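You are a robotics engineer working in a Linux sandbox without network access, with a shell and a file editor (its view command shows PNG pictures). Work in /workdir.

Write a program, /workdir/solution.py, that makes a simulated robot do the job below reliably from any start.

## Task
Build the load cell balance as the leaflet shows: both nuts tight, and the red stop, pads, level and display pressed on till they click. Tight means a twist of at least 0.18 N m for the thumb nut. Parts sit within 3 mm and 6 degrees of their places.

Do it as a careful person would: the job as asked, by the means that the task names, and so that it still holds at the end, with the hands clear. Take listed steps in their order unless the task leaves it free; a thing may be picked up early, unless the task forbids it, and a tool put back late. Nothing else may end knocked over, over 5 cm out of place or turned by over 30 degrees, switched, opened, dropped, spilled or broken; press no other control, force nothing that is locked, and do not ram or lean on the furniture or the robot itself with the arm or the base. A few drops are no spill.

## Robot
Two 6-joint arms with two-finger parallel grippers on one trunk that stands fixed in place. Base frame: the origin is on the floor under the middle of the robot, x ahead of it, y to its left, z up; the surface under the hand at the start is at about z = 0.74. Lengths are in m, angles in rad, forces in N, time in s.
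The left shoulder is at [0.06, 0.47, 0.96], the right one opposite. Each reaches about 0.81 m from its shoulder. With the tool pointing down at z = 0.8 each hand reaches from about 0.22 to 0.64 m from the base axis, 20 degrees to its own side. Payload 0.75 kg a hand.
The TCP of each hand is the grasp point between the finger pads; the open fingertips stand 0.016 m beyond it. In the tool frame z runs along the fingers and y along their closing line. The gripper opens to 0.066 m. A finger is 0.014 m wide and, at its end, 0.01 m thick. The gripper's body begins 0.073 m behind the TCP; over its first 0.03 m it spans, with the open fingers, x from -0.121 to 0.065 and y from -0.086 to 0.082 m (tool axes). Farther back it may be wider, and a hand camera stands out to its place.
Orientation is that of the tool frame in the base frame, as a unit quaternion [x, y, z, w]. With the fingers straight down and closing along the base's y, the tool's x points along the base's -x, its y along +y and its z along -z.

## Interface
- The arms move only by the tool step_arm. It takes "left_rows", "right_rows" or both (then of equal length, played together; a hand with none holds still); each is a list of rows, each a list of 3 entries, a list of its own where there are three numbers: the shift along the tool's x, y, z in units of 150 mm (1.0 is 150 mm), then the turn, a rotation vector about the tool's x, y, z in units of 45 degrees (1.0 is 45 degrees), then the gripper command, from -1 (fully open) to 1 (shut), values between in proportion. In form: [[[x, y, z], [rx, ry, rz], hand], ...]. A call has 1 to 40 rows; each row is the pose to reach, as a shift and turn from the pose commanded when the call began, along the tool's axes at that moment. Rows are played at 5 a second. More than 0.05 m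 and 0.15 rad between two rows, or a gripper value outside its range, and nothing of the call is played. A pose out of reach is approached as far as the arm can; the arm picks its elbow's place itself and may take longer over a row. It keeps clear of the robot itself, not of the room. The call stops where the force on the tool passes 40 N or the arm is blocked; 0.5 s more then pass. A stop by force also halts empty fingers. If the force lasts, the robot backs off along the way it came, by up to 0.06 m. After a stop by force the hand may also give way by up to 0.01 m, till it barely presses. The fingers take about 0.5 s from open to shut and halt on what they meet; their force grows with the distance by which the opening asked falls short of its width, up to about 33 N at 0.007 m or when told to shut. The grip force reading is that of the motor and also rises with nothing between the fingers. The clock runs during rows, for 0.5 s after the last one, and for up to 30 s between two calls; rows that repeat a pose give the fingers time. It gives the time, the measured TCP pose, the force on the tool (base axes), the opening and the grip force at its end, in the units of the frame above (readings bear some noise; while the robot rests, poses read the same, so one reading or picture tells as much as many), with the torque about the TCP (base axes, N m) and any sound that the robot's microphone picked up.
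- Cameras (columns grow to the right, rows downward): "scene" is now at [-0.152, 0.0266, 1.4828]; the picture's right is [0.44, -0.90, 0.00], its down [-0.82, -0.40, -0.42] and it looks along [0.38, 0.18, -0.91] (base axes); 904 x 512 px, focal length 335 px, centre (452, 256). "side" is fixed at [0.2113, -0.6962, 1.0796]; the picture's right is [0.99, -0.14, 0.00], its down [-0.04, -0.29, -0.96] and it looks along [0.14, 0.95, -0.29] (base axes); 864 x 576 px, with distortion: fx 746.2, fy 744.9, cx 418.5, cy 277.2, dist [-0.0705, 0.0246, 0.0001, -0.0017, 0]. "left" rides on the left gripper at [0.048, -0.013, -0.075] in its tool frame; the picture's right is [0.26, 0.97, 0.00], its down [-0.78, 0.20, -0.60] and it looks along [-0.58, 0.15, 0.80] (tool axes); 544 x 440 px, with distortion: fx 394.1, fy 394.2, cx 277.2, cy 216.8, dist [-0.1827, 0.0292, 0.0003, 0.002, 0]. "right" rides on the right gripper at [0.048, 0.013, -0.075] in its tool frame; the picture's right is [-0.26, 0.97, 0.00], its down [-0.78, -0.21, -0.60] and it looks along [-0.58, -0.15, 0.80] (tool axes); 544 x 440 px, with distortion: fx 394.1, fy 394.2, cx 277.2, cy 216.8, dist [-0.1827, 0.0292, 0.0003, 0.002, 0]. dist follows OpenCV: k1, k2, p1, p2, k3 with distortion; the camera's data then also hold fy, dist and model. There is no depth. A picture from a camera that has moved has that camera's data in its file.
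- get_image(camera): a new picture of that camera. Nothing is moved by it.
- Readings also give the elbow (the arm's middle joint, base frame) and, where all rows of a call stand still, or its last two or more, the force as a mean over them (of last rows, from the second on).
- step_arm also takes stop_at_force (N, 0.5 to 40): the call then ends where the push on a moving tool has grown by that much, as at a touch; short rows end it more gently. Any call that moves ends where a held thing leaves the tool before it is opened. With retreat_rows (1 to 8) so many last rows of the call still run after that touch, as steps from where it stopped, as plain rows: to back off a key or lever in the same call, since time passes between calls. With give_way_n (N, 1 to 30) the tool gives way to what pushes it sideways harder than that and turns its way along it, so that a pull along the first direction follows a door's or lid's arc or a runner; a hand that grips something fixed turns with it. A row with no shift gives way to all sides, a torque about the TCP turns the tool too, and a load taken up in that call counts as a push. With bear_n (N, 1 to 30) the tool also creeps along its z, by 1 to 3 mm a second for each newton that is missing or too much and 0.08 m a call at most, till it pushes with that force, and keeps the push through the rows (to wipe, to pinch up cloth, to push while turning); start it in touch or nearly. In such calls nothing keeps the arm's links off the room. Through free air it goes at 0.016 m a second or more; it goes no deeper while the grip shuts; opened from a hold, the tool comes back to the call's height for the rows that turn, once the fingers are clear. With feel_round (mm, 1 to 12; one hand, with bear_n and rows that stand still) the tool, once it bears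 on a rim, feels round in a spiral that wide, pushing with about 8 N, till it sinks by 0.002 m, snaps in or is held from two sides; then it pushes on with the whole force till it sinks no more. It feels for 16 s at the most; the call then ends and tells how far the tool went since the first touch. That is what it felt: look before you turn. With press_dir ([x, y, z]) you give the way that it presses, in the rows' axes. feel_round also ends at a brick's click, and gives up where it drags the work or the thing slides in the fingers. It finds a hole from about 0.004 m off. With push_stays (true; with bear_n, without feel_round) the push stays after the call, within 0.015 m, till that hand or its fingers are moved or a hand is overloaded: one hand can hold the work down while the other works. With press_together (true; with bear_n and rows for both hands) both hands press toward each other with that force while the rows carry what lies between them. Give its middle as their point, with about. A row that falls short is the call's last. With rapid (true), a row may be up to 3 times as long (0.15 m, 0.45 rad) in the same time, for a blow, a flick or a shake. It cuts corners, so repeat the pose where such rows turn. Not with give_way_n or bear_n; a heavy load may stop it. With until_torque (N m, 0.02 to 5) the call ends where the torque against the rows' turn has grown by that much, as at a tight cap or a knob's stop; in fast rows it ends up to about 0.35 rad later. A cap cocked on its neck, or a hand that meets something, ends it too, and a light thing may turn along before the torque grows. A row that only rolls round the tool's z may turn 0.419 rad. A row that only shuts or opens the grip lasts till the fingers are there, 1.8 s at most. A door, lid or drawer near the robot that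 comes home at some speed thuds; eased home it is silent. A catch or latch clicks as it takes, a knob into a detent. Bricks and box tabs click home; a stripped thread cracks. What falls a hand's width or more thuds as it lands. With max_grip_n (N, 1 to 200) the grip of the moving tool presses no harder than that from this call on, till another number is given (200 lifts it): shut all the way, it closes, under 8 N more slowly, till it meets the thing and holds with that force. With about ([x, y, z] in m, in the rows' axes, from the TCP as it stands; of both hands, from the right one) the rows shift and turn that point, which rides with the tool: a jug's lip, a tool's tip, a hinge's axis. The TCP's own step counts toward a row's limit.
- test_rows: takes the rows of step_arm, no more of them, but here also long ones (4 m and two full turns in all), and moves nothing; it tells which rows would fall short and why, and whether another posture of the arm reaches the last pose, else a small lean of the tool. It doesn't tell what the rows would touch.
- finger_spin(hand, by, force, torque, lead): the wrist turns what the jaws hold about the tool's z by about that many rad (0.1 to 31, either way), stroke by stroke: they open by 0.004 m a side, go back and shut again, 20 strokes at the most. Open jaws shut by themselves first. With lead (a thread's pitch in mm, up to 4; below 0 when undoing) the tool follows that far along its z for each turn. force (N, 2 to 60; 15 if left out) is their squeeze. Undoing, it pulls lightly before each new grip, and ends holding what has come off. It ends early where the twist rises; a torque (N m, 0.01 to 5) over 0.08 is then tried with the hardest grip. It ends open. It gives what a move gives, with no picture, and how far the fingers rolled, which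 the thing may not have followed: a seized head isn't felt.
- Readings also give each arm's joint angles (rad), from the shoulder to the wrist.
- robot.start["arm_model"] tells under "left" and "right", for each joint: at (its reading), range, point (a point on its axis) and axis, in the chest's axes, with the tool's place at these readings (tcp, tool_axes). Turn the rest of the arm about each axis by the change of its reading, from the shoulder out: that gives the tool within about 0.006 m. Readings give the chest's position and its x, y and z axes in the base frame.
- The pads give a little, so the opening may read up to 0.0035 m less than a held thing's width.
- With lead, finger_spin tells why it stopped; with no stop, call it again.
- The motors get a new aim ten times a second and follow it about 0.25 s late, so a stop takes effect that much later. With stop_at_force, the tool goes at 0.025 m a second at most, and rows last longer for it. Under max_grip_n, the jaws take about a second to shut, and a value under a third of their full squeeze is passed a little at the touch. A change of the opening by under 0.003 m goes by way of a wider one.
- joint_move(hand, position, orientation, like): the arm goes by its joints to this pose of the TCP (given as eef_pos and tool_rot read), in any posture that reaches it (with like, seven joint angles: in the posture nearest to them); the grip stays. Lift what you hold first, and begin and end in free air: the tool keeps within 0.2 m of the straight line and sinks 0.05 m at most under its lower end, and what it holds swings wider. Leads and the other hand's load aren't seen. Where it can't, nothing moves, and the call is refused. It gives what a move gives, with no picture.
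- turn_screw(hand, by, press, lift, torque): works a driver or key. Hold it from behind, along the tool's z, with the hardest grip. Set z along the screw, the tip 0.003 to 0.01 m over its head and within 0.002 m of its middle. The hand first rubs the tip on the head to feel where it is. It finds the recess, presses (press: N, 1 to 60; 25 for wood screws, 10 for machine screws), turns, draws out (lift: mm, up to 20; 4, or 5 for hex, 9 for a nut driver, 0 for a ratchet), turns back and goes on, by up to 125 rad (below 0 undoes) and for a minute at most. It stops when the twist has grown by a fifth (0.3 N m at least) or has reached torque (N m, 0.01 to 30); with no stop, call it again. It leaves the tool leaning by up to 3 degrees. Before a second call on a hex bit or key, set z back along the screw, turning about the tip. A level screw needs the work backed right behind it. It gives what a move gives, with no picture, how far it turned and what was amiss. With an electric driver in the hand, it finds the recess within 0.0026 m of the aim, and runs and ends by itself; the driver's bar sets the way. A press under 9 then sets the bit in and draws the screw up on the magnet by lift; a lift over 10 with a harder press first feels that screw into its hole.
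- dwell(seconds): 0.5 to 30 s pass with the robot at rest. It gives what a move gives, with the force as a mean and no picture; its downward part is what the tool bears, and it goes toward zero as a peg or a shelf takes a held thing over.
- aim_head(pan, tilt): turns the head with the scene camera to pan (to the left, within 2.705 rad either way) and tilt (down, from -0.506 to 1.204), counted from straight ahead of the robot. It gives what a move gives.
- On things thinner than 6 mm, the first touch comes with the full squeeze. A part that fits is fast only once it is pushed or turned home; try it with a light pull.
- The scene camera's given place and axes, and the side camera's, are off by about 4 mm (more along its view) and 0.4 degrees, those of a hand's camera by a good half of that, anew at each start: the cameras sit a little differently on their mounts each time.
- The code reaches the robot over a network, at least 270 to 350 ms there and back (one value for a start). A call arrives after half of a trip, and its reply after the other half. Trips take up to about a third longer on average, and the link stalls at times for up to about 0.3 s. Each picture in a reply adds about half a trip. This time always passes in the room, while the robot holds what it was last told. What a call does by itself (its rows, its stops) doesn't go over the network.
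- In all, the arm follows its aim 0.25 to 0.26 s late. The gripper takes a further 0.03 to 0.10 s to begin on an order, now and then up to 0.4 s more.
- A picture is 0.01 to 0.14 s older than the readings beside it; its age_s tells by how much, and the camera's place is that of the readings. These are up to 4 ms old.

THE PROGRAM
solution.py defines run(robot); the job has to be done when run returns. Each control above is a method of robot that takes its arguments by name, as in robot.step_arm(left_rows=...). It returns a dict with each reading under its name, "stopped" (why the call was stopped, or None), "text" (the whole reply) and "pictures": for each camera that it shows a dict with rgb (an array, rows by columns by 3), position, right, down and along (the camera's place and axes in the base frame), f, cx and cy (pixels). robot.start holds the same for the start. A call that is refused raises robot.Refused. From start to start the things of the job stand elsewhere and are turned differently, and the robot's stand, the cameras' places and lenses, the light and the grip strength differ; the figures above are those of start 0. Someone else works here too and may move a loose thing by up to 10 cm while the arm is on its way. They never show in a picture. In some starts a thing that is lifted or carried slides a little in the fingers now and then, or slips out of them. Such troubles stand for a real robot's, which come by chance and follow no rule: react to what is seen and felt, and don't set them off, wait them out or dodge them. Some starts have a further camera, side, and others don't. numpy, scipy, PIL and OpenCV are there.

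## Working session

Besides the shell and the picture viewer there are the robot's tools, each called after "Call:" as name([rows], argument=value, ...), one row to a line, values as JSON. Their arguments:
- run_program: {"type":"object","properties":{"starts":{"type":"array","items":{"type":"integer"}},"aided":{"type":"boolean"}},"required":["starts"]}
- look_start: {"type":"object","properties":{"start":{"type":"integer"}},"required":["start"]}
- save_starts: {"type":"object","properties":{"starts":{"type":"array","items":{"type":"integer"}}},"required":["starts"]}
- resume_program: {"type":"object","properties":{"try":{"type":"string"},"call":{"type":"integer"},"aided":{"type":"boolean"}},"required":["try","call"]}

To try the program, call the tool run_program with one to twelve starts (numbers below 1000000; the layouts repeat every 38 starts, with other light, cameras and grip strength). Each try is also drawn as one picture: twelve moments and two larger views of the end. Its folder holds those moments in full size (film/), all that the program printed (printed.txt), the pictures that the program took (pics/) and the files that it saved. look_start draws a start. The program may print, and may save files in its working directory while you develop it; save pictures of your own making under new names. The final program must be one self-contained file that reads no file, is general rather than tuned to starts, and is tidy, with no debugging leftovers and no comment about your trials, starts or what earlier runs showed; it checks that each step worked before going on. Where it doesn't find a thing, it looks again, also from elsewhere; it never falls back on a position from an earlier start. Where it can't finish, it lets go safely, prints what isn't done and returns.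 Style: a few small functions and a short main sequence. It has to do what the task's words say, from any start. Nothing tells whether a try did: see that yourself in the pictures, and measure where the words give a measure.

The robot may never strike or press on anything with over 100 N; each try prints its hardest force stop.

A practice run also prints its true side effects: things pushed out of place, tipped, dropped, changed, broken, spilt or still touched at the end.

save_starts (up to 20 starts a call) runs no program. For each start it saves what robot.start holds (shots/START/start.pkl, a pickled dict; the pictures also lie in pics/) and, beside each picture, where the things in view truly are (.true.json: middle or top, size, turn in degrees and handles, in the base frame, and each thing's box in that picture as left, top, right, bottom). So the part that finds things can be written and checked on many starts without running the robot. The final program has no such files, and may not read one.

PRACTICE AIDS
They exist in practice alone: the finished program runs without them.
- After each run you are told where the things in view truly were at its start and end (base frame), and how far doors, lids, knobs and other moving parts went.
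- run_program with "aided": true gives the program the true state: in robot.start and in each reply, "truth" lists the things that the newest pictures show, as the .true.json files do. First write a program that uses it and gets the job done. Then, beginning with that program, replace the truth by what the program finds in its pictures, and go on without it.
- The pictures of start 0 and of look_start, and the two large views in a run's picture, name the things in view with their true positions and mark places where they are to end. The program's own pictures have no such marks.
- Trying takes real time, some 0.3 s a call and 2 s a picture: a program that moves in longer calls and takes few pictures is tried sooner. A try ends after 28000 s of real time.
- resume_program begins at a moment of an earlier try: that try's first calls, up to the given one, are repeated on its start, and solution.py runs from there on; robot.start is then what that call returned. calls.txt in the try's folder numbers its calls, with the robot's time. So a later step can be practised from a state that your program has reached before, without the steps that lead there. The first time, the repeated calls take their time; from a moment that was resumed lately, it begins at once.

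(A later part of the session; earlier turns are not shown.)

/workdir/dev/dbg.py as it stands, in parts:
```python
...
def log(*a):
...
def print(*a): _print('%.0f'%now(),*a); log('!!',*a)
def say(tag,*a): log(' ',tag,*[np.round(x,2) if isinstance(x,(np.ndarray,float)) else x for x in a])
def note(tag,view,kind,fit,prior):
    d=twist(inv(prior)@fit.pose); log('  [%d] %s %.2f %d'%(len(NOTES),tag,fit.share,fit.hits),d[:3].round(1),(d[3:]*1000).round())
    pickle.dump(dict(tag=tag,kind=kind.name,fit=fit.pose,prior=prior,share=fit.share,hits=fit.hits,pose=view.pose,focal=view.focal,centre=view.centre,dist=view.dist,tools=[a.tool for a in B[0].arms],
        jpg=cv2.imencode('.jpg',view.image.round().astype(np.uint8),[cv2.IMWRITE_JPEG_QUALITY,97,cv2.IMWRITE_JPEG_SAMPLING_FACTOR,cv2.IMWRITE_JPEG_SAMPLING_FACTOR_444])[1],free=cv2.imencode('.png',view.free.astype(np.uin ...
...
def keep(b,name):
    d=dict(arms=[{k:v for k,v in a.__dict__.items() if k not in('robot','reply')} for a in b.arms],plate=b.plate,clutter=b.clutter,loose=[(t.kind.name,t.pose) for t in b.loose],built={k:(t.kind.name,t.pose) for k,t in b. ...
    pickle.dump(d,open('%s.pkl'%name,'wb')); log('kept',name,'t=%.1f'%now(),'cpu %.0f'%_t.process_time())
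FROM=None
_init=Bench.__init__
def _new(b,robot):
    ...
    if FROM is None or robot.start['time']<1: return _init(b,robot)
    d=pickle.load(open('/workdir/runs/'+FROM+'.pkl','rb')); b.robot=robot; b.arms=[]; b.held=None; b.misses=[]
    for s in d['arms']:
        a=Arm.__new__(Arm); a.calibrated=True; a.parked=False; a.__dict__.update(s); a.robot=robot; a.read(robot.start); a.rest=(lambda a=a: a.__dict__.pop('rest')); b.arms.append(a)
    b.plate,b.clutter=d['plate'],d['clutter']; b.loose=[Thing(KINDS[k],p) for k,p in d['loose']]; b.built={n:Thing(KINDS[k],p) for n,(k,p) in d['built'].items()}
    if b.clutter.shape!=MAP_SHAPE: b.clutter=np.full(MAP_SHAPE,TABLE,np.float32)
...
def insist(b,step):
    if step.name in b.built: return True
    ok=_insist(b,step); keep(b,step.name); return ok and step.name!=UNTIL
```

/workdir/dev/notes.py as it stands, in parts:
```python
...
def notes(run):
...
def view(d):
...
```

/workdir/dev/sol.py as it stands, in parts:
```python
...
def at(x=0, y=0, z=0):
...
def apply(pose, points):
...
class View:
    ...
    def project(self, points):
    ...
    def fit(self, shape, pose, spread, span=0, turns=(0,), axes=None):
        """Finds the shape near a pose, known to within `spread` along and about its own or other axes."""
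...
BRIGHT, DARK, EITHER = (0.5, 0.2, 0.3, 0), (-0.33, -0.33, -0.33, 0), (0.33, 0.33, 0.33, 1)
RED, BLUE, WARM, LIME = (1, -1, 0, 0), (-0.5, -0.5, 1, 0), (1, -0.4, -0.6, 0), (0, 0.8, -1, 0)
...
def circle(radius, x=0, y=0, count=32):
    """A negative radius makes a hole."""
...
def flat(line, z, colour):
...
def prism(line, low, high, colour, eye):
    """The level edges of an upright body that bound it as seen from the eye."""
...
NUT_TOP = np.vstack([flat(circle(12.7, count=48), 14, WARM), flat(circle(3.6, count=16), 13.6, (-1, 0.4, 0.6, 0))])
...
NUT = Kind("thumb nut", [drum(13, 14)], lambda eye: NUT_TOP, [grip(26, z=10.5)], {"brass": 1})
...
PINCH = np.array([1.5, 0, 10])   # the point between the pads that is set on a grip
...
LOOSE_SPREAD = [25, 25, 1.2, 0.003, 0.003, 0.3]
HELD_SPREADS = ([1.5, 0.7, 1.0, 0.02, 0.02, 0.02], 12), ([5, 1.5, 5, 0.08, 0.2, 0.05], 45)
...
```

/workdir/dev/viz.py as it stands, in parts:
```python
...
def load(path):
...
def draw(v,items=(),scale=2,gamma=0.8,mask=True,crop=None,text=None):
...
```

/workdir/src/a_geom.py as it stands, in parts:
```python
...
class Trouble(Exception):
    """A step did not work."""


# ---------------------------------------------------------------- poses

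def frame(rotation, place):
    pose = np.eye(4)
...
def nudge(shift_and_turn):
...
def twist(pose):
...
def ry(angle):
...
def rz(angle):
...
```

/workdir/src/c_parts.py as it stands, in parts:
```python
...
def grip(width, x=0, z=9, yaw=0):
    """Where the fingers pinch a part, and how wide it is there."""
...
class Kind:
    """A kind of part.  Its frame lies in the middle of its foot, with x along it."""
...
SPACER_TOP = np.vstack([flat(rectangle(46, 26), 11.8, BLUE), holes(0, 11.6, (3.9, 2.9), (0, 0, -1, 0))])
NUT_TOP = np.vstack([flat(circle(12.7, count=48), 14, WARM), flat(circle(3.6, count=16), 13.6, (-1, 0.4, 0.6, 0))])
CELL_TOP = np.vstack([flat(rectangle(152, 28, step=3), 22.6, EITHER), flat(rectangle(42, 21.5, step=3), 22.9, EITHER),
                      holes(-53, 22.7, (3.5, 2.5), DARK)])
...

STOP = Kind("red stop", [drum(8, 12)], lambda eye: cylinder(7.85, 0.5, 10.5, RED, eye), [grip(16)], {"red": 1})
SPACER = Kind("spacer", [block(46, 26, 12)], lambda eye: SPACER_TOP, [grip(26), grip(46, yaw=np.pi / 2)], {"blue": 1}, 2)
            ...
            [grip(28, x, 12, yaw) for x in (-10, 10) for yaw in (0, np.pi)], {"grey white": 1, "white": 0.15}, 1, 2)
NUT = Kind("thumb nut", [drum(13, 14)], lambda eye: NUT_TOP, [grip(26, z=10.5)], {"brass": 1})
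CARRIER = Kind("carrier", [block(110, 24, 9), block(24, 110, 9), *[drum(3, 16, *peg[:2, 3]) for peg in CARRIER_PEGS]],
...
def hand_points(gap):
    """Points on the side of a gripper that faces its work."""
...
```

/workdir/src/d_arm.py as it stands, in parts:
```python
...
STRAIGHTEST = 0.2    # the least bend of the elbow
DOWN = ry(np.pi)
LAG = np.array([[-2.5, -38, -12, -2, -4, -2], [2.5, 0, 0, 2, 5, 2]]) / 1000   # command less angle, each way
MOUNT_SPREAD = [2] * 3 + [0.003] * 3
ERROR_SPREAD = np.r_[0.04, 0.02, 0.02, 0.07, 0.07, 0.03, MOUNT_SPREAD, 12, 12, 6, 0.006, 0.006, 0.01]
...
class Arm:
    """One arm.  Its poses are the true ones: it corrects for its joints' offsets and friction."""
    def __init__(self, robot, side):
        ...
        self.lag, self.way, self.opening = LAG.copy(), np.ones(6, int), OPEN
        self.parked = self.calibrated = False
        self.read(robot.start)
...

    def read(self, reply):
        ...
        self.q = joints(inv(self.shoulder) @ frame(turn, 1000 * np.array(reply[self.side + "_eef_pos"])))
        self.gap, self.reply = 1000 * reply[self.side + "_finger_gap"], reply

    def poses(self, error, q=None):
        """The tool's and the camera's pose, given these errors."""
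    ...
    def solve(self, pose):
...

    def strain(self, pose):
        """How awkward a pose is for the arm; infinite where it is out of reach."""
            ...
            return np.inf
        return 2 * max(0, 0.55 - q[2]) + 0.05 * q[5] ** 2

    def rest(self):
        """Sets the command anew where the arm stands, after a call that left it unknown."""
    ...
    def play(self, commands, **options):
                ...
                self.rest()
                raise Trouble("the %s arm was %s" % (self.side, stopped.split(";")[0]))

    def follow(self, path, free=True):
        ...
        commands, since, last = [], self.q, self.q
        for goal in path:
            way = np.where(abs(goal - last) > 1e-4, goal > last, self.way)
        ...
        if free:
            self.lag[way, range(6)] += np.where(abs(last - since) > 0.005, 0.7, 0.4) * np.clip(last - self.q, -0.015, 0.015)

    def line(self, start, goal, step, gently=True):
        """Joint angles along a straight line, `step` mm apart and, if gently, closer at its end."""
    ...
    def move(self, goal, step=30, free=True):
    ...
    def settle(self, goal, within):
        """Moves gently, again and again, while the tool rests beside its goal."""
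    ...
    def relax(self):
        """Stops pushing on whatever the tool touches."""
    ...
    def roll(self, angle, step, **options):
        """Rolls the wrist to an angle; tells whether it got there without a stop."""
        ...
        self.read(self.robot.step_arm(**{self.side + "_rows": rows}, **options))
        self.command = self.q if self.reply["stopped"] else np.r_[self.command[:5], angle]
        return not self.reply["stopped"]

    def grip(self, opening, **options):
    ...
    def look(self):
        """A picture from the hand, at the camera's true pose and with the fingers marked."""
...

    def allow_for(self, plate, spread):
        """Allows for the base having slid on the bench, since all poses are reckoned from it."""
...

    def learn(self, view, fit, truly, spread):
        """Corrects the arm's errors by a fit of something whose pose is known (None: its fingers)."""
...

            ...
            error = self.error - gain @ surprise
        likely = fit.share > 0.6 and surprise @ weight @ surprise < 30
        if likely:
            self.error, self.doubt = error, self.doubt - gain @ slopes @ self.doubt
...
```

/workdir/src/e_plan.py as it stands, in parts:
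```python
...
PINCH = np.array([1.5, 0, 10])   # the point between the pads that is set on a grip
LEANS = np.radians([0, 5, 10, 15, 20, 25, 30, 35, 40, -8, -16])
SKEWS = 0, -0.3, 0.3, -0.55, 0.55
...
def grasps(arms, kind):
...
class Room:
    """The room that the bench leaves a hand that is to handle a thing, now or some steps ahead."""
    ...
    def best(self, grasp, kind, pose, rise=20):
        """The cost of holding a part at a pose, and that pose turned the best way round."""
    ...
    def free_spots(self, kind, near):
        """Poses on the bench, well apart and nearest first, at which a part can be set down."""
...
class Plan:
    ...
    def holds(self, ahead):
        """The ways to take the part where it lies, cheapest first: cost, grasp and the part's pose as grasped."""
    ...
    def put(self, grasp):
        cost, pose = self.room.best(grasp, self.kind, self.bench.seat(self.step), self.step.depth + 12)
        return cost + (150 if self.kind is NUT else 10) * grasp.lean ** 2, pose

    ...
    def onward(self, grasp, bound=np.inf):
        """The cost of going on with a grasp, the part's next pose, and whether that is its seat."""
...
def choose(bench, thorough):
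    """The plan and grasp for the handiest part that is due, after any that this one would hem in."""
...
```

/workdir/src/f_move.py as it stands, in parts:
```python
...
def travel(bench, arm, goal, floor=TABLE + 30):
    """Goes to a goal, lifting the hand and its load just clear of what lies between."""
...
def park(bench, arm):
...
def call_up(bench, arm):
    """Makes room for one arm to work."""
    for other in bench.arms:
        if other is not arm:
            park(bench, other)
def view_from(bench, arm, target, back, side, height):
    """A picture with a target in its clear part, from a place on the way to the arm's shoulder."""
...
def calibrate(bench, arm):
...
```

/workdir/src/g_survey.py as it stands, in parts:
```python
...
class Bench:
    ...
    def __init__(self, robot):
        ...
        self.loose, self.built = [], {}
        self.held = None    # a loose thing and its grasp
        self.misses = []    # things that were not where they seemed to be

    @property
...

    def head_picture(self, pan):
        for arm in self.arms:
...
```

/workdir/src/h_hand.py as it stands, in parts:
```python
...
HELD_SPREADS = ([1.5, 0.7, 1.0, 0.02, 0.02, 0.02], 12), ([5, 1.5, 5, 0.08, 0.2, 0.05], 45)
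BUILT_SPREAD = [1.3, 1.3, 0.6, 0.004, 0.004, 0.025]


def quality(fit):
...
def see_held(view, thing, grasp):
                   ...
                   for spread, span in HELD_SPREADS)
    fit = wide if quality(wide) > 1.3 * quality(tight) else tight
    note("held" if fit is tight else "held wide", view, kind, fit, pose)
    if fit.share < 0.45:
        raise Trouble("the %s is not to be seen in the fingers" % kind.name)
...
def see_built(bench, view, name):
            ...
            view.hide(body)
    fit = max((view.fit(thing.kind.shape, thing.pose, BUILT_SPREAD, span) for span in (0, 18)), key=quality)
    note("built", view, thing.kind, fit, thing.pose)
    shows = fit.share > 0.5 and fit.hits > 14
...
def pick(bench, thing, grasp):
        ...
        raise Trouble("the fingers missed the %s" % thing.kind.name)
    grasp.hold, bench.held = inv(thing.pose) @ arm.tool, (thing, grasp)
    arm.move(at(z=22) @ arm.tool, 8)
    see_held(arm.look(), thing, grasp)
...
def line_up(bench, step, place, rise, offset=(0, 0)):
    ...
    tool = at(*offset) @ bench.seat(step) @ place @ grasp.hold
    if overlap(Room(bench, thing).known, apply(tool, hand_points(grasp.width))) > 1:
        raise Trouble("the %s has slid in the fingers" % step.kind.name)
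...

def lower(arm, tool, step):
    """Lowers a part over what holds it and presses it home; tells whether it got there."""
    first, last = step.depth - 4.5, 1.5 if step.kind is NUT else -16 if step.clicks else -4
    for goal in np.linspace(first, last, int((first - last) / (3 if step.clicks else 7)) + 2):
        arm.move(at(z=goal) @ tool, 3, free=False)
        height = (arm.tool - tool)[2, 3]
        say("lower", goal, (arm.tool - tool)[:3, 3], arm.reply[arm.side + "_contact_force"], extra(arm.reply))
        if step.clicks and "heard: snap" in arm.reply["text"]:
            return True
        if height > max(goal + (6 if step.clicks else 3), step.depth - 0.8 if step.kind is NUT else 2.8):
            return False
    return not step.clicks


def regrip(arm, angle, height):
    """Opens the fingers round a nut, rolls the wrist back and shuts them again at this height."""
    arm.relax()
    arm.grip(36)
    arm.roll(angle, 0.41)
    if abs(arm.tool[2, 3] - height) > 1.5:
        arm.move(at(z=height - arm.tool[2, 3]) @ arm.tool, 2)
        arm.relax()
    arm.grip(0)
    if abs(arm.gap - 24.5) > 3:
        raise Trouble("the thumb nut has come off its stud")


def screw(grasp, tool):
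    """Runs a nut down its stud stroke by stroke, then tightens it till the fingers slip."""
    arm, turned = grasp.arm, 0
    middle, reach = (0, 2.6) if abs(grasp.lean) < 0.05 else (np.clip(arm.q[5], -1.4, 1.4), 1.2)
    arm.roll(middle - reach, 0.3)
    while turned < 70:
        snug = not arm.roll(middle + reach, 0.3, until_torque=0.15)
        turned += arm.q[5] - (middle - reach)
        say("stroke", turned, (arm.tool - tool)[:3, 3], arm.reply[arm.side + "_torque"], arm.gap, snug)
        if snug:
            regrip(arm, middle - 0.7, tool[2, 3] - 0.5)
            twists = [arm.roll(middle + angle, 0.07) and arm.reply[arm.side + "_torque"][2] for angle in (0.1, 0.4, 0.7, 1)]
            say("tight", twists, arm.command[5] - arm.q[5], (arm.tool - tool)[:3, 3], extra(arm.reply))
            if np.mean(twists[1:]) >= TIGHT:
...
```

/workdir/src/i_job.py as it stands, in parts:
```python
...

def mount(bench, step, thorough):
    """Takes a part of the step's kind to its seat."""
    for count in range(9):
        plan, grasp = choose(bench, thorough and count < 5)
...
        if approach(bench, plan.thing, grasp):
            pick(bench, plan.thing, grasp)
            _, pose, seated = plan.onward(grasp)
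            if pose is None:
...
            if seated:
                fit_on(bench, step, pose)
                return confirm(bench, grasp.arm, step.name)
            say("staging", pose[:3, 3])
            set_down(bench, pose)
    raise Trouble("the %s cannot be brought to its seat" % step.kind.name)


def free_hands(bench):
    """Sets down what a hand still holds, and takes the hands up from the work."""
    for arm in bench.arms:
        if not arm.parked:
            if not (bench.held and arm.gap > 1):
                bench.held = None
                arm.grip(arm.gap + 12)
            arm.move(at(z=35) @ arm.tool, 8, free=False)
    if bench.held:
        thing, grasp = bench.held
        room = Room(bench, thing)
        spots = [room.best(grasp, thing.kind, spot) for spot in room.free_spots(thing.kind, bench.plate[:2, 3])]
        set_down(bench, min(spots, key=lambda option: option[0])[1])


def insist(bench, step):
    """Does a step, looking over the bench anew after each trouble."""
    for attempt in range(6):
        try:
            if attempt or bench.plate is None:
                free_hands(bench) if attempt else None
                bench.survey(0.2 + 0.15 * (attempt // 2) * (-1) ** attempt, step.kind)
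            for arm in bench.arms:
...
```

View /tmp/n.png

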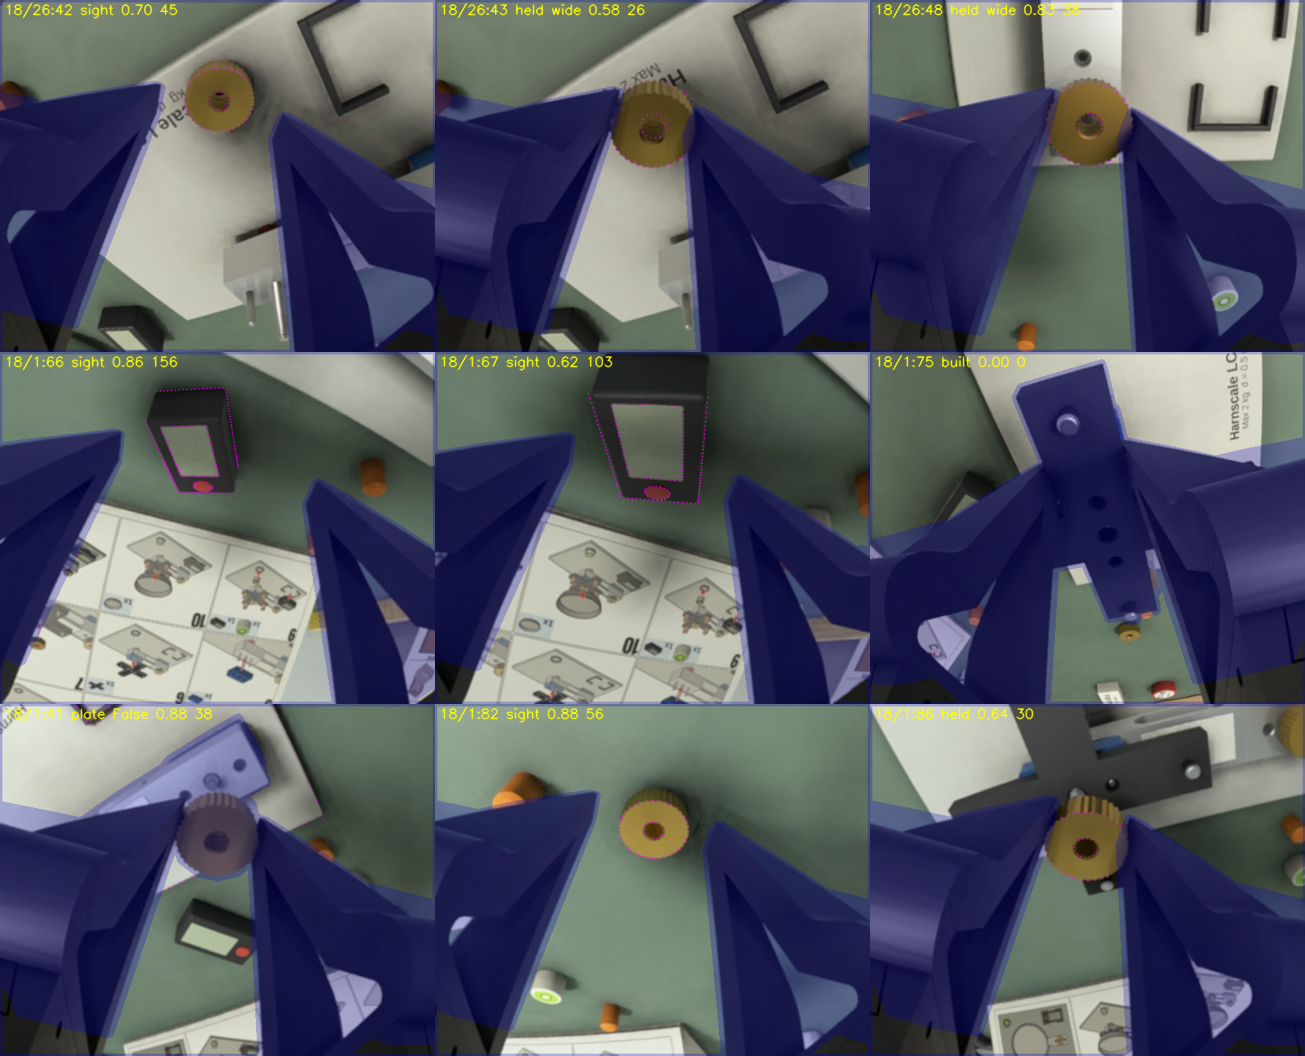

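```bash
cd /workdir; python3 - <<'EOF'
import pickle
d=pickle.load(open('shots/0/start.pkl','rb'))
print({k:v for k,v in d.items() if k.startswith('left') }); print(d['arm_model']['left']['range'])
EOF
cat > dev/nut_off.py <<'EOF'
from notes import *
import sol, glob
def shape(r,low,col=WARM):
    def f(eye):
        line=circle(r,count=48); facing=((eye[:2]-line[:,:2])*line[:,2:]).sum(1)>0
        foot=flat(line[facing],low,col); foot[:,8]=-1
        return np.vstack([NUT_TOP,foot])
    return f
N=[(r,i,d) for r in sorted(glob.glob('runs/018_*')) for i,d in enumerate(notes(r[5:])) if d['kind']=='thumb nut' and d['share']>0.55]
print(len(N))
ims=[]
for r,i,d in N:
    if d['tag']=='sight' and len(ims)<12 and i%3==0:
        v=view(d); ims.append(draw(v,[(shape(12.9,0),d['fit'])],scale=3,crop=(v.project(apply(d['fit'],(0,0,7))),110),mask=False))
cv2.imwrite('/tmp/n.png',np.vstack([np.hstack(ims[i:i+4]) for i in (0,4,8)]))
EOF
dev/py dev/nut_off.py
```

```text
{'left_eef_pos': [0.359, 0.3129, 0.9957], 'left_tool_rot': [0.0, 1.0, 0.003, -0.003], 'left_contact_force': [-0.3, -0.7, 0.4], 'left_torque': [0.02, -0.01, 0.0], 'left_finger_gap': 0.066, 'left_finger_force': 0.1, 'left_joint angles': [0.483, -0.042, 0.0, 1.836, 0.0, 1.356, 0.483], 'left_elbow': [0.1011, 0.4501, 1.2647]}
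[[-3.05433, 3.05433], [-1.81514, 1.22173], [0.0, 0.0], [0.03491, 3.10669], [-3.05433, 3.05433], [-1.8326, 2.19911], [-3.05433, 3.05433]]
127
```

View /tmp/n.png

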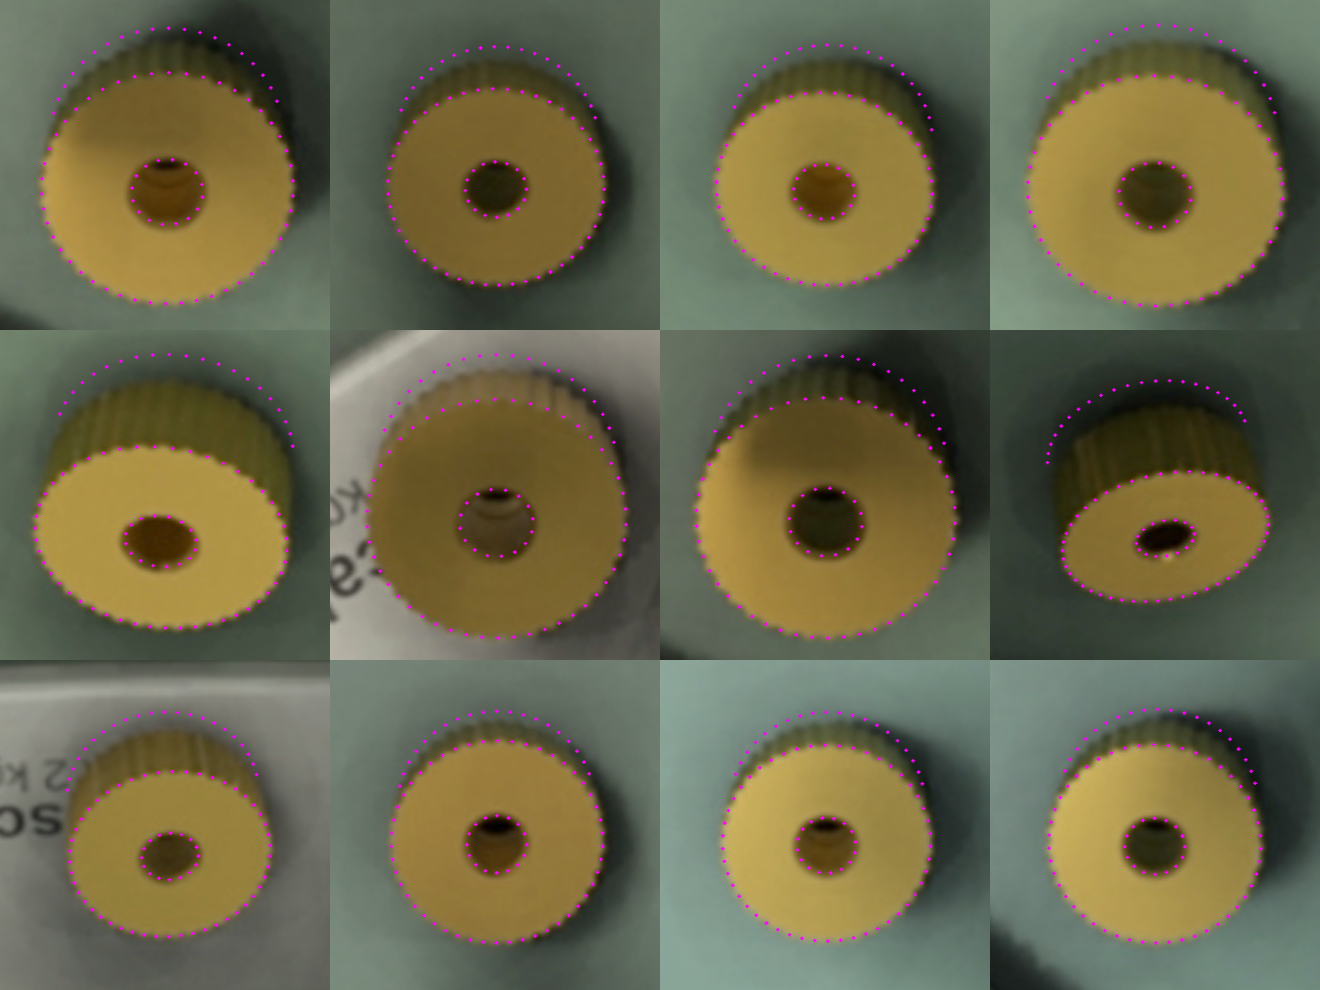

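```bash
cd /workdir; cat > dev/nut_off.py <<'EOF'
from notes import *
import sol, glob
def shape(r,low,near):
    def f(eye):
        line=circle(r,count=48); facing=((eye[:2]-line[:,:2])*line[:,2:]).sum(1)>0
        return np.vstack([prism(line,low,14,WARM,eye),flat(line[facing],14,near),flat(circle(3.6,count=16),13.6,(-1,0.4,0.6,0))])
    return f
N=[(r,i,d) for r in sorted(glob.glob('runs/018_*')) for i,d in enumerate(notes(r[5:])) if d['kind']=='thumb nut' and d['share']>0.5]
for name,sh in dict(old=NUT.shape,a=shape(12.7,4,WARM),b=shape(12.7,4,EITHER),c=shape(12.7,4.5,EITHER),d=shape(12.7,3.5,EITHER),e=shape(12.7,5,EITHER)).items():
    o={'sight':[],'held':[]}
    for r,i,d in N:
        v=view(d)
        if d['tag']=='sight': f=v.fit(sh,d['fit'],LOOSE_SPREAD); o['sight'].append([f.share,*(f.pose-d['fit'])[:3,3]])
        elif d['tag'].startswith('held'):
            tool=min(d['tools'],key=lambda t:norm((t-d['fit'])[:3,3])); f=v.fit(sh,d['prior'],HELD_SPREADS[0][0],12,axes=tool@at(*PINCH)); o['held'].append([f.share,*(inv(tool)@f.pose-inv(tool)@d['prior'])[:3,3]])
    print(name,*[(k,np.mean(x,0).round(2),np.std(x,0).round(2),np.sort(np.array(x)[:,0])[:3].round(2)) for k,x in o.items()])
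EOF
dev/py dev/nut_off.py
```

```text
old ('sight', array([ 0.93, -0.04,  0.02,  0.08]), array([0.07, 0.1 , 0.07, 0.18]), array([0.7 , 0.7 , 0.77])) ('held', array([ 0.65, -0.16,  0.11, -0.07]), array([0.14, 0.42, 0.41, 0.33]), array([0.28, 0.4 , 0.43]))
a ('sight', array([ 0.9 ,  0.06, -0.  , -0.08]), array([0.06, 0.12, 0.07, 0.21]), array([0.74, 0.74, 0.78])) ('held', array([ 0.62, -0.19,  0.11, -0.05]), array([0.18, 0.44, 0.42, 0.47]), array([0.35, 0.36, 0.37]))
b ('sight', array([ 0.9 ,  0.11, -0.02, -0.17]), array([0.06, 0.11, 0.08, 0.22]), array([0.74, 0.79, 0.8 ])) ('held', array([ 0.72, -0.11,  0.1 , -0.14]), array([0.14, 0.46, 0.43, 0.6 ]), array([0.38, 0.4 , 0.42]))
c ('sight', array([ 0.9 ,  0.01, -0.01, -0.03]), array([0.05, 0.12, 0.09, 0.23]), array([0.74, 0.8 , 0.81])) ('held', array([ 0.71, -0.  ,  0.08, -0.26]), array([0.14, 0.41, 0.42, 0.46]), array([0.37, 0.4 , 0.41]))
d ('sight', array([ 0.89,  0.2 , -0.02, -0.27]), array([0.06, 0.18, 0.1 , 0.23]), array([0.71, 0.72, 0.77])) ('held', array([ 0.71, -0.21,  0.11, -0.02]), array([0.13, 0.5 , 0.41, 0.69]), array([0.35, 0.4 , 0.42]))
e ('sight', array([ 0.88, -0.04,  0.02,  0.06]), array([0.05, 0.12, 0.08, 0.21]), array([0.76, 0.76, 0.8 ])) ('held', array([ 0.68,  0.06,  0.07, -0.33]), array([0.13, 0.39, 0.43, 0.41]), array([0.34, 0.39, 0.4 ]))
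```

```bash
cd /workdir; cat >> dev/nut_off.py <<'EOF'
ims=[]; sh=shape(12.7,4.5,EITHER); R=[]
for r,i,d in N:
    if d['tag'].startswith('held'):
        v=view(d); tool=min(d['tools'],key=lambda t:norm((t-d['fit'])[:3,3])); f=v.fit(sh,d['prior'],HELD_SPREADS[0][0],12,axes=tool@at(*PINCH)); R.append((f.share,r,i,v,f))
R.sort(key=lambda x:x[0])
for s,r,i,v,f in R[:8]+R[8::len(R)//4][:4]: ims.append(draw(v,[(sh,f.pose)],scale=3,crop=(v.project(apply(f.pose,(0,0,7))),130),mask=True,text='%s %d %.2f'%(r[5:],i,s)))
cv2.imwrite('/tmp/n.png',np.vstack([np.hstack(ims[i:i+4]) for i in (0,4,8)]))
EOF
sed -i 's/^for name,sh in dict(old/for name,sh in {}.items() and dict(old/' dev/nut_off.py; dev/py dev/nut_off.py
```

```text
(no output)
```

View /tmp/n.png

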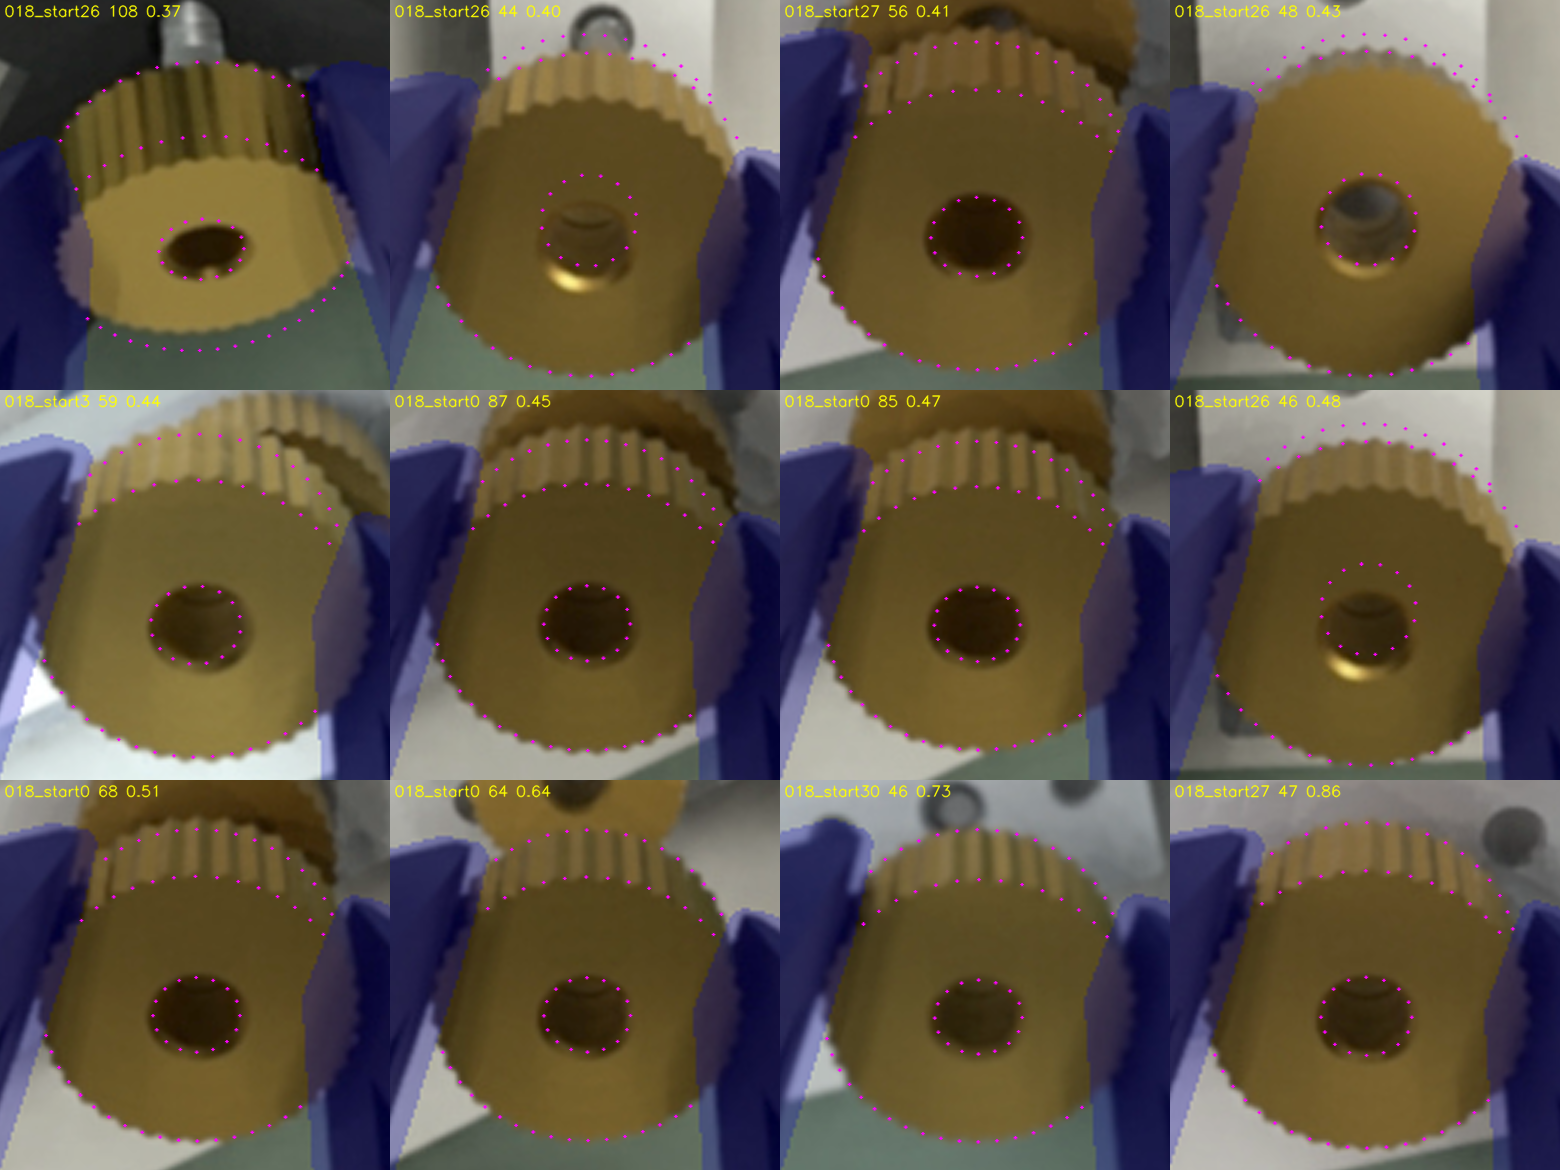

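```bash
cd /workdir; cp -r src /tmp/src_018; cat > dev/ed.py <<'EOF'
def sub(f,a,b):
    f='/workdir/src/'+f if '/' not in f else f
    s=open(f).read(); assert s.count(a)==1,(f,s.count(a),a); open(f,'w').write(s.replace(a,b))
def cut(f,a,b,new):
    """replace from the start of a up to the start of b (None: the end)"""
    f='/workdir/src/'+f if '/' not in f else f
    s=open(f).read(); i=s.index(a); j=len(s) if b is None else s.index(b,i+1); open(f,'w').write(s[:i]+new+s[j:])
EOF
cat > /tmp/e.py <<'EOF'
from ed import *
sub('a_geom.py','''    """A step did not work."""
''','''    """A step did not work."""


class Blocked(Trouble):
    """A move was stopped by what the hand met."""
''')
sub('c_parts.py','''NUT_TOP = np.vstack([flat(circle(12.7, count=48), 14, WARM), flat(circle(3.6, count=16), 13.6, (-1, 0.4, 0.6, 0))])
''','''NUT_RIM, NUT_BORE = circle(12.75, count=48), flat(circle(3.7, count=16), 13.7, (-1, 0.4, 0.6, 0))
''')
sub('c_parts.py','''STOP = Kind(''','''
def nut_shape(eye):
    return np.vstack([prism(NUT_RIM, 4.4, 14, WARM, eye), flat(NUT_RIM[NUT_RIM[:, 2:] @ eye[:2] > 13], 14, EITHER), NUT_BORE])


STOP = Kind(''')
sub('c_parts.py','lambda eye: NUT_TOP,','nut_shape,')
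sub('d_arm.py','''LAG = np.array([[-2.5, -38, -12, -2, -4, -2], [2.5, 0, 0, 2, 5, 2]]) / 1000   # command less angle, each way
''','''LAG = np.array([[-2.5, -45, -12, -2, -4, -2], [2.5, -7, -1, 2, 4, 2]]) / 1000   # command less angle, each way
LAG_SPREAD = np.array([3, 20, 8, 3, 5, 3]) / 1000
''')
sub('d_arm.py','''self.parked = self.calibrated = False''','''self.parked = self.calibrated = self.clicked = False''')
sub('d_arm.py','''        self.gap, self.reply = 1000 * reply[self.side + "_finger_gap"], reply
''','''        self.gap, self.reply = 1000 * reply[self.side + "_finger_gap"], reply
        self.clicked |= "heard: snap" in reply["text"]
''')
sub('d_arm.py','''return 2 * max(0, 0.55 - q[2]) + 0.05''','''return 12 * max(0, 0.8 - q[2]) ** 2 + 0.05''')
sub('d_arm.py','''                raise Trouble("the %s arm was %s" % (self.side, stopped.split(";")[0]))''','''                raise (Trouble if "left the tool" in stopped else Blocked)("the arm was " + stopped.split(";")[0])''')
sub('d_arm.py','''np.clip(last - self.q, -0.015, 0.015)
''','''np.clip(last - self.q, -0.015, 0.015)
            self.lag = np.clip(self.lag, LAG - LAG_SPREAD, LAG + LAG_SPREAD)
''')
sub('d_arm.py','''        self.command = self.q if self.reply["stopped"] else np.r_[self.command[:5], angle]
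        return not self.reply["stopped"]
''','''        self.command, stopped = np.r_[self.command[:5], angle], self.reply["stopped"]
        if stopped:
            self.rest()
        return not stopped
''')
sub('d_arm.py','''        likely = fit.share > 0.6 and surprise @ weight @ surprise < 30
''','''        likely = fit.share > 0.6 and surprise @ weight @ surprise < 30 + fit.hits * (fit.share > 0.8)
''')
sub('e_plan.py','''LEANS = np.radians([0, 5, 10, 15, 20, 25, 30, 35, 40, -8, -16])''','''LEANS = np.radians([0, 2.5, 5, 7.5, 10, 15, 20, 25, 30, 35, 40, -8, -16])''')
sub('e_plan.py','''return cost + (150 if self.kind is NUT else 10) * grasp.lean ** 2, pose''','''return cost + (100 if self.kind is NUT else 4) * grasp.lean ** 2, pose''')
sub('g_survey.py','''        self.held = None    # a loose thing and its grasp
''','''        self.held = None    # a loose thing and its grasp
        self.arm = None     # the arm that worked last
''')
sub('f_move.py','''    """Makes room for one arm to work."""
''','''    """Makes room for one arm to work."""
    bench.arm = arm
''')
sub('h_hand.py','''    fit = max((view.fit(thing.kind.shape, thing.pose, BUILT_SPREAD, span) for span in (0, 18)), key=quality)
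''','''    spread = NUT_SPREAD if thing.kind is NUT else BUILT_SPREAD
    fit = max((view.fit(thing.kind.shape, thing.pose, spread, span) for span in (0, 18)), key=quality)
''')
sub('h_hand.py','''0.004, 0.004, 0.025]
''','''0.004, 0.004, 0.025]
NUT_SPREAD = [2, 2, 2, 0.002, 0.002, 0.002]
''')
sub('h_hand.py','''    fit = wide if quality(wide) > 1.3 * quality(tight) else tight''','''    fit = wide if quality(wide) > 1.4 * quality(tight) else tight''')
sub('h_hand.py','''    if fit.share < 0.45:''','''    if fit.share < 0.4:''')
cut('h_hand.py','def lower(',None,'''def lower(arm, tool, step):
    """Lowers a part over what holds it and presses it home; tells whether it got there."""
    first, last = step.depth - 4.5, 1 if step.kind is NUT else -18 if step.clicks else -4
    arm.clicked = False
    for goal in np.linspace(first, last, int((first - last) / (3 if step.clicks else 5)) + 2):
        try:
            arm.move(at(z=goal) @ tool, 3, free=False)
        except Blocked:
            return arm.clicked
        height = (arm.tool - tool)[2, 3]
        say("lower", goal, (arm.tool - tool)[:3, 3], arm.reply[arm.side + "_contact_force"], arm.clicked)
        if step.clicks and arm.clicked:
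            return True
        if height > max(goal + 6, 2.8) and not (step.kind is NUT and height < step.depth):
            return False
    return not step.clicks and height < (step.depth - 0.7 if step.kind is NUT else 2.8)


def insert(bench, step, place):
    """Lines the held part up and lowers it, feeling round its seat if it does not go on."""
    arm = bench.arm
    line_up(bench, step, place, 10)
    for offset in (0, 0), (0, 0), (1.3, 0), (-1.3, 0), (0, 1.3), (0, -1.3):
        tool = line_up(bench, step, place, 2.5, offset)
        if lower(arm, tool, step):
            return
        arm.move(at(z=step.depth + 10) @ tool, 6)
    raise Trouble("the %s does not go on" % step.name)


def fit_on(bench, step, pose):
    """Sets the held part on its seat, turned as the pose has it; a nut also gets its first turn."""
    thing, grasp = bench.held
    arm, place = grasp.arm, inv(bench.seat(step)) @ pose
    travel(bench, arm, at(z=step.depth + 10) @ pose @ grasp.hold @ at(z=-30))
    try:
        insert(bench, step, place)
        if step.kind is NUT:
            arm.roll(min(arm.q[5] + 1.5, 2.9), 0.2, until_torque=0.15)
        let_go(bench)
    finally:
        if not (bench.held and arm.gap > 1) and (arm.clicked or not step.clicks):
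            thing.pose = bench.seat(step) @ place @ at(z=5 * (step.kind is NUT))
            bench.built[step.name] = thing
            bench.loose.remove(thing)
        bench.allow_for_sliding(0.5)


def confirm(bench, name):
    """Checks by sight that a part sits on its seat."""
    arm = bench.arm
    for side in None, 0, 70, -70:
        view = arm.look() if side is None else view_from(bench, arm, bench.built[name].pose[:3, 3], 60, side, 170)
        see_base(bench, arm, view)
        if see_built(bench, view, name):
            return
    del bench.built[name]
    raise Trouble("the %s is not to be seen on its seat" % name)


# ---------------------------------------------------------------- screwing

def regrip(bench, name, hold, angle):
    """Opens the fingers round a nut, rolls the wrist back to an angle and shuts them again by sight."""
    arm, nut = bench.arm, bench.built[name]
    arm.relax()
    arm.grip(42)
    arm.roll(angle, 0.41)
    if not see_built(bench, arm.look(), name):
        raise Trouble("the %s is not to be seen between the fingers" % name)
    tool = at(*nut.pose[:3, 3]) @ hold
    tool = tool @ rz(angle - arm.solve(tool)[5])
    arm.settle(tool, 0.8)
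    arm.relax()
    arm.grip(0)
    say("regrip", (arm.tool - tool)[:3, 3], nut.pose[:3, 3], arm.gap, true("thumb nut"), true("base"))
    if abs(arm.gap - 24.7) > 2:
        raise Trouble("the fingers missed the %s" % name)


def screw(bench, step):
    """Runs a nut down its stud stroke by stroke, then tightens it in short efforts."""
    nut = bench.built[step.name]
    room = Room(bench, nut)
    options = [(*room.best(grasp, NUT, nut.pose), grasp) for grasp in grasps([bench.arm], NUT)]
    _, pose, grasp = min(options, key=lambda option: option[0] + 100 * option[2].lean ** 2)
    arm, tool = grasp.arm, pose @ grasp.hold
    hold, middle = at(*-pose[:3, 3]) @ tool, arm.solve(tool)[5]
    reach = np.interp(abs(grasp.lean), [0.04, 0.09, 0.2], [2.6, 1.4, 0.9])
    say("screw", np.degrees(grasp.lean), middle, reach, arm.solve(tool))
    arm.opening = 42
    travel(bench, arm, at(z=12) @ tool)
    efforts = []
    for _ in range(int(30 / reach) + 6):
        snug = bool(efforts) and efforts[-1] > 0.1
        regrip(bench, step.name, hold, middle - (0.35 if snug else reach))
        before = arm.tool
        if snug:
            twists = [arm.roll(middle + angle, 0.05) and (arm.command[5] - arm.q[5]) * WRIST_STIFFNESS for angle in (-0.1, 0.1, 0.3)]
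            efforts.append(max(twists))
            say("effort", np.array(twists), arm.reply[arm.side + "_torque"], (arm.tool - before)[:3, 3], arm.gap)
            if sum(effort >= TIGHT for effort in efforts) > 2:
                break
        elif not arm.roll(middle + reach, 0.25, until_torque=0.11):
            efforts.append(0.11)
        say("stroke", arm.q[5], (arm.tool - before)[:3, 3], arm.reply[arm.side + "_torque"], arm.gap, efforts)
    else:
        raise Trouble("the %s does not get tight" % step.name)
    bench.held = nut, grasp
    let_go(bench)
    bench.allow_for_sliding(3)
    confirm(bench, step.name)
    say("screwed", nut.pose[:3, 3], true("thumb nut"), true("base"), true("load cell"))
''')
sub('d_arm.py','''DOWN = ry(np.pi)''','''WRIST_STIFFNESS = 10.0   # N m for each rad that the roll trails its command
DOWN = ry(np.pi)''')
cut('d_arm.py','    def allow_for(','    def learn(','')
sub('g_survey.py','''    def head_picture(''','''    def allow_for_sliding(self, spread):
        """Doubts the arms' poses anew, since they are reckoned from a base that may have slid."""
        for arm in self.arms:
            link = inv(arm.shoulder) @ self.plate
            change = np.array([twist(link @ nudge(step) @ inv(link)) for step in np.diag([1, 1, 0.1, 0, 0, 0.01]) * spread])
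            arm.doubt[12:, 12:] += change.T @ change

    def head_picture(''')
sub('h_hand.py','''    grasp.hold, bench.held = inv(thing.pose) @ arm.tool, (thing, grasp)
''','''    grasp.hold, bench.held, arm.clicked = inv(thing.pose) @ arm.tool, (thing, grasp), False
''')
sub('h_hand.py','''    arm.clicked = False
    for goal''','''    for goal''')
sub('h_hand.py','''            return arm.clicked
''','''            return step.clicks and arm.clicked
''')
sub('h_hand.py','''hand_points(grasp.width))) > 1:''','''hand_points(grasp.width))) > 1 or not arm.reaches(tool):''')
sub('d_arm.py','''    def strain(''','''    def reaches(self, pose):
        return self.solve(pose)[2] + self.error[2] > STRAIGHTEST + 0.01

    def strain(''')
cut('i_job.py','def mount(',None,'''def mount(bench, step, thorough):
    """Takes a part of the step's kind to its seat."""
    for count in range(9):
        plan, grasp = choose(bench, thorough and count < 5)
        say(step.name, plan.kind.name, grasp.arm.side, round(np.degrees(grasp.lean)), grasp.skew, plan.thing.pose[:2, 3].round())
        if approach(bench, plan.thing, grasp):
            pick(bench, plan.thing, grasp)
            _, pose, seated = plan.onward(grasp)
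            if pose is None:
                raise Trouble("the %s cannot be set as it is held" % plan.kind.name)
            if seated:
                return fit_on(bench, step, pose)
            say("staging", pose[:3, 3])
            set_down(bench, pose)
    raise Trouble("the %s cannot be brought to its seat" % step.kind.name)


def free_hand(bench):
    """Takes the working hand up from the work, and sets down what it still holds."""
    arm = bench.arm
    if arm is None or arm.parked:
        return
    if not (bench.held and arm.gap > 1):
        bench.held = None
        arm.grip(max(arm.opening, arm.gap + 12))
    arm.move(at(z=35) @ arm.tool, 8, free=False)
    if bench.held:
        thing, grasp = bench.held
        room = Room(bench, thing)
        spots = [room.best(grasp, thing.kind, spot) for spot in room.free_spots(thing.kind, bench.plate[:2, 3])]
        _, spot = min(spots, key=lambda option: option[0], default=(0, None))
        set_down(bench, bench.taken_from if spot is None else spot)


def do(bench, step, attempt):
    if step.name not in bench.built:
        if attempt or bench.plate is None:
            bench.survey(0.2 + 0.15 * (attempt // 2) * (-1) ** attempt, step.kind)
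        for arm in bench.arms:
            if not arm.calibrated:
                calibrate(bench, arm)
        mount(bench, step, attempt < 2)
    confirm(bench, step.name)
    if step.kind is NUT:
        screw(bench, step)


def insist(bench, step):
    """Does a step, beginning anew after each trouble; tells whether it is done."""
    for attempt in range(7):
        try:
            if attempt:
                free_hand(bench)
            do(bench, step, attempt)
            return True
        except Trouble as trouble:
            print("%s: %s" % (step.name, trouble))
    return False


def withdraw(bench):
    for _ in range(3):
        try:
            free_hand(bench)
            for arm in bench.arms:
                park(bench, arm)
            return
        except Trouble as trouble:
            print("withdrawing: %s" % trouble)


def run(robot):
    bench = Bench(robot)
    for arm in bench.arms:
        arm.rest()
    left = [step.name for step in itertools.dropwhile(lambda step: insist(bench, step), STEPS)]
    withdraw(bench)
    print("Not done: " + ", ".join(left) if left else "The balance is built.")
''')
sub('h_hand.py','''    grasp.hold, bench.held, arm.clicked = inv(thing.pose) @ arm.tool, (thing, grasp), False
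''','''    grasp.hold, arm.clicked = inv(thing.pose) @ arm.tool, False
    bench.held, bench.taken_from = (thing, grasp), thing.pose
''')
sub('g_survey.py','''        self.held = None    # a loose thing and its grasp
''','''        self.held = None    # a loose thing and its grasp
        self.taken_from = None
''')
sub('/workdir/dev/dbg.py','''    B[0]=b
''','''    B[0]=b; hook(robot)
''')
sub('/workdir/dev/dbg.py','b.held=None; b.misses=[]','b.held=None; b.misses=[]; b.arm=None')
sub('/workdir/dev/dbg.py','a.parked=False;','a.parked=a.clicked=False;')
sub('/workdir/dev/dbg.py','''b.arms.append(a)
''','''b.arms.append(a); b.arm=b.arm if a.parked else a
''')
sub('/workdir/dev/dbg.py','''FROM=None
''','''FROM=None; TRUTH={}
import sys as _s
def hook(robot):
    get=robot.get_image
    def get_image(**k):
        r=get(**k); TRUTH['now']=r.get('truth') or []; return r
    robot.get_image=get_image
def true(name):
    c=B[0].arm.tool[:3,3]/1000; T=sorted([t for t in TRUTH.get('now',[]) if name in t['name']],key=lambda t:norm(np.array(t['centre'])-c))
    return '(%s %s)'%(' '.join('%.1f'%(1000*x) for x in T[0]['centre']),T[0]['yaw']) if T else ''
_read=Arm.read
def _rd(a,reply):
    _read(a,reply); s=a.side
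    if reply.get('stopped'): log('   stopped:',reply['stopped'][:90])
    if 'heard' in reply['text']: log('   ',[l for l in reply['text'].split('\\n') if 'heard' in l])
    a.logged=reply
Arm.read=_rd
def _wrap(name):
    f=getattr(Arm,name)
    def g(a,*x,**k):
        out=f(a,*x,**k); r=a.reply; s=a.side; fr=_s._getframe(1); who=[]
        while fr and len(who)<4: who.append(fr.f_code.co_name); fr=fr.f_back
        pickle.dump(dict(side=s,t=r['time'],who=who,command=a.command,q=a.q,angles=r[s+'_joint angles'],force=r[s+'_contact_force'],torque=r[s+'_torque'],gap=a.gap,way=a.way,lag=a.lag.copy(),grip=r[s+'_finger_force']),open('moves.pkl','ab')); return out
    setattr(Arm,name,g)
_wrap('play'); _wrap('roll')
''')
sub('/workdir/dev/dbg.py',"tools=[a.tool for a in B[0].arms],","tools=[a.tool for a in B[0].arms],truth=TRUTH.get('now'),")
sub('/workdir/dev/dbg.py',"if k not in('robot','reply')","if k not in('robot','reply','logged')")
sub('/workdir/dev/dbg.py',"return ok and step.name!=UNTIL","return ok and step.name!=UNTIL")
EOF
dev/py /tmp/e.py && dev/build.sh "UNTIL='first nut'"; python3 -c "
import json;print(json.load(open('shots/0/pics/000_scene.true.json'))[:2] if 0 else open(__import__('glob').glob('shots/0/**/*scene.true.json',recursive=True)[0]).read()[:500])"; python3 -m pyflakes solution.py 2>&1 | head
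```

```text
1374 solution.py
{"time_s": 0.0, "things": [{"name": "blue spacer", "centre": [0.371, 0.468, 0.746], "size": [0.046, 0.026, 0.012], "yaw": -43.0, "tilt": 0, "foot_top_z": [0.74, 0.752], "box": [386, 147, 405, 161]}, {"name": "bar load cell", "centre": [0.371, 0.355, 0.765], "size": [0.152, 0.028, 0.051], "yaw": 5.0, "tilt": 0, "foot_top_z": [0.74, 0.791], "box": [415, 141, 445, 192]}, {"name": "blue spacer", "centre": [0.506, 0.344, 0.746], "size": [0.046, 0.026, 0.012], "yaw": -120.0, "tilt": 0, "foot_top_z": [
python3.13: No module named pyflakes
```

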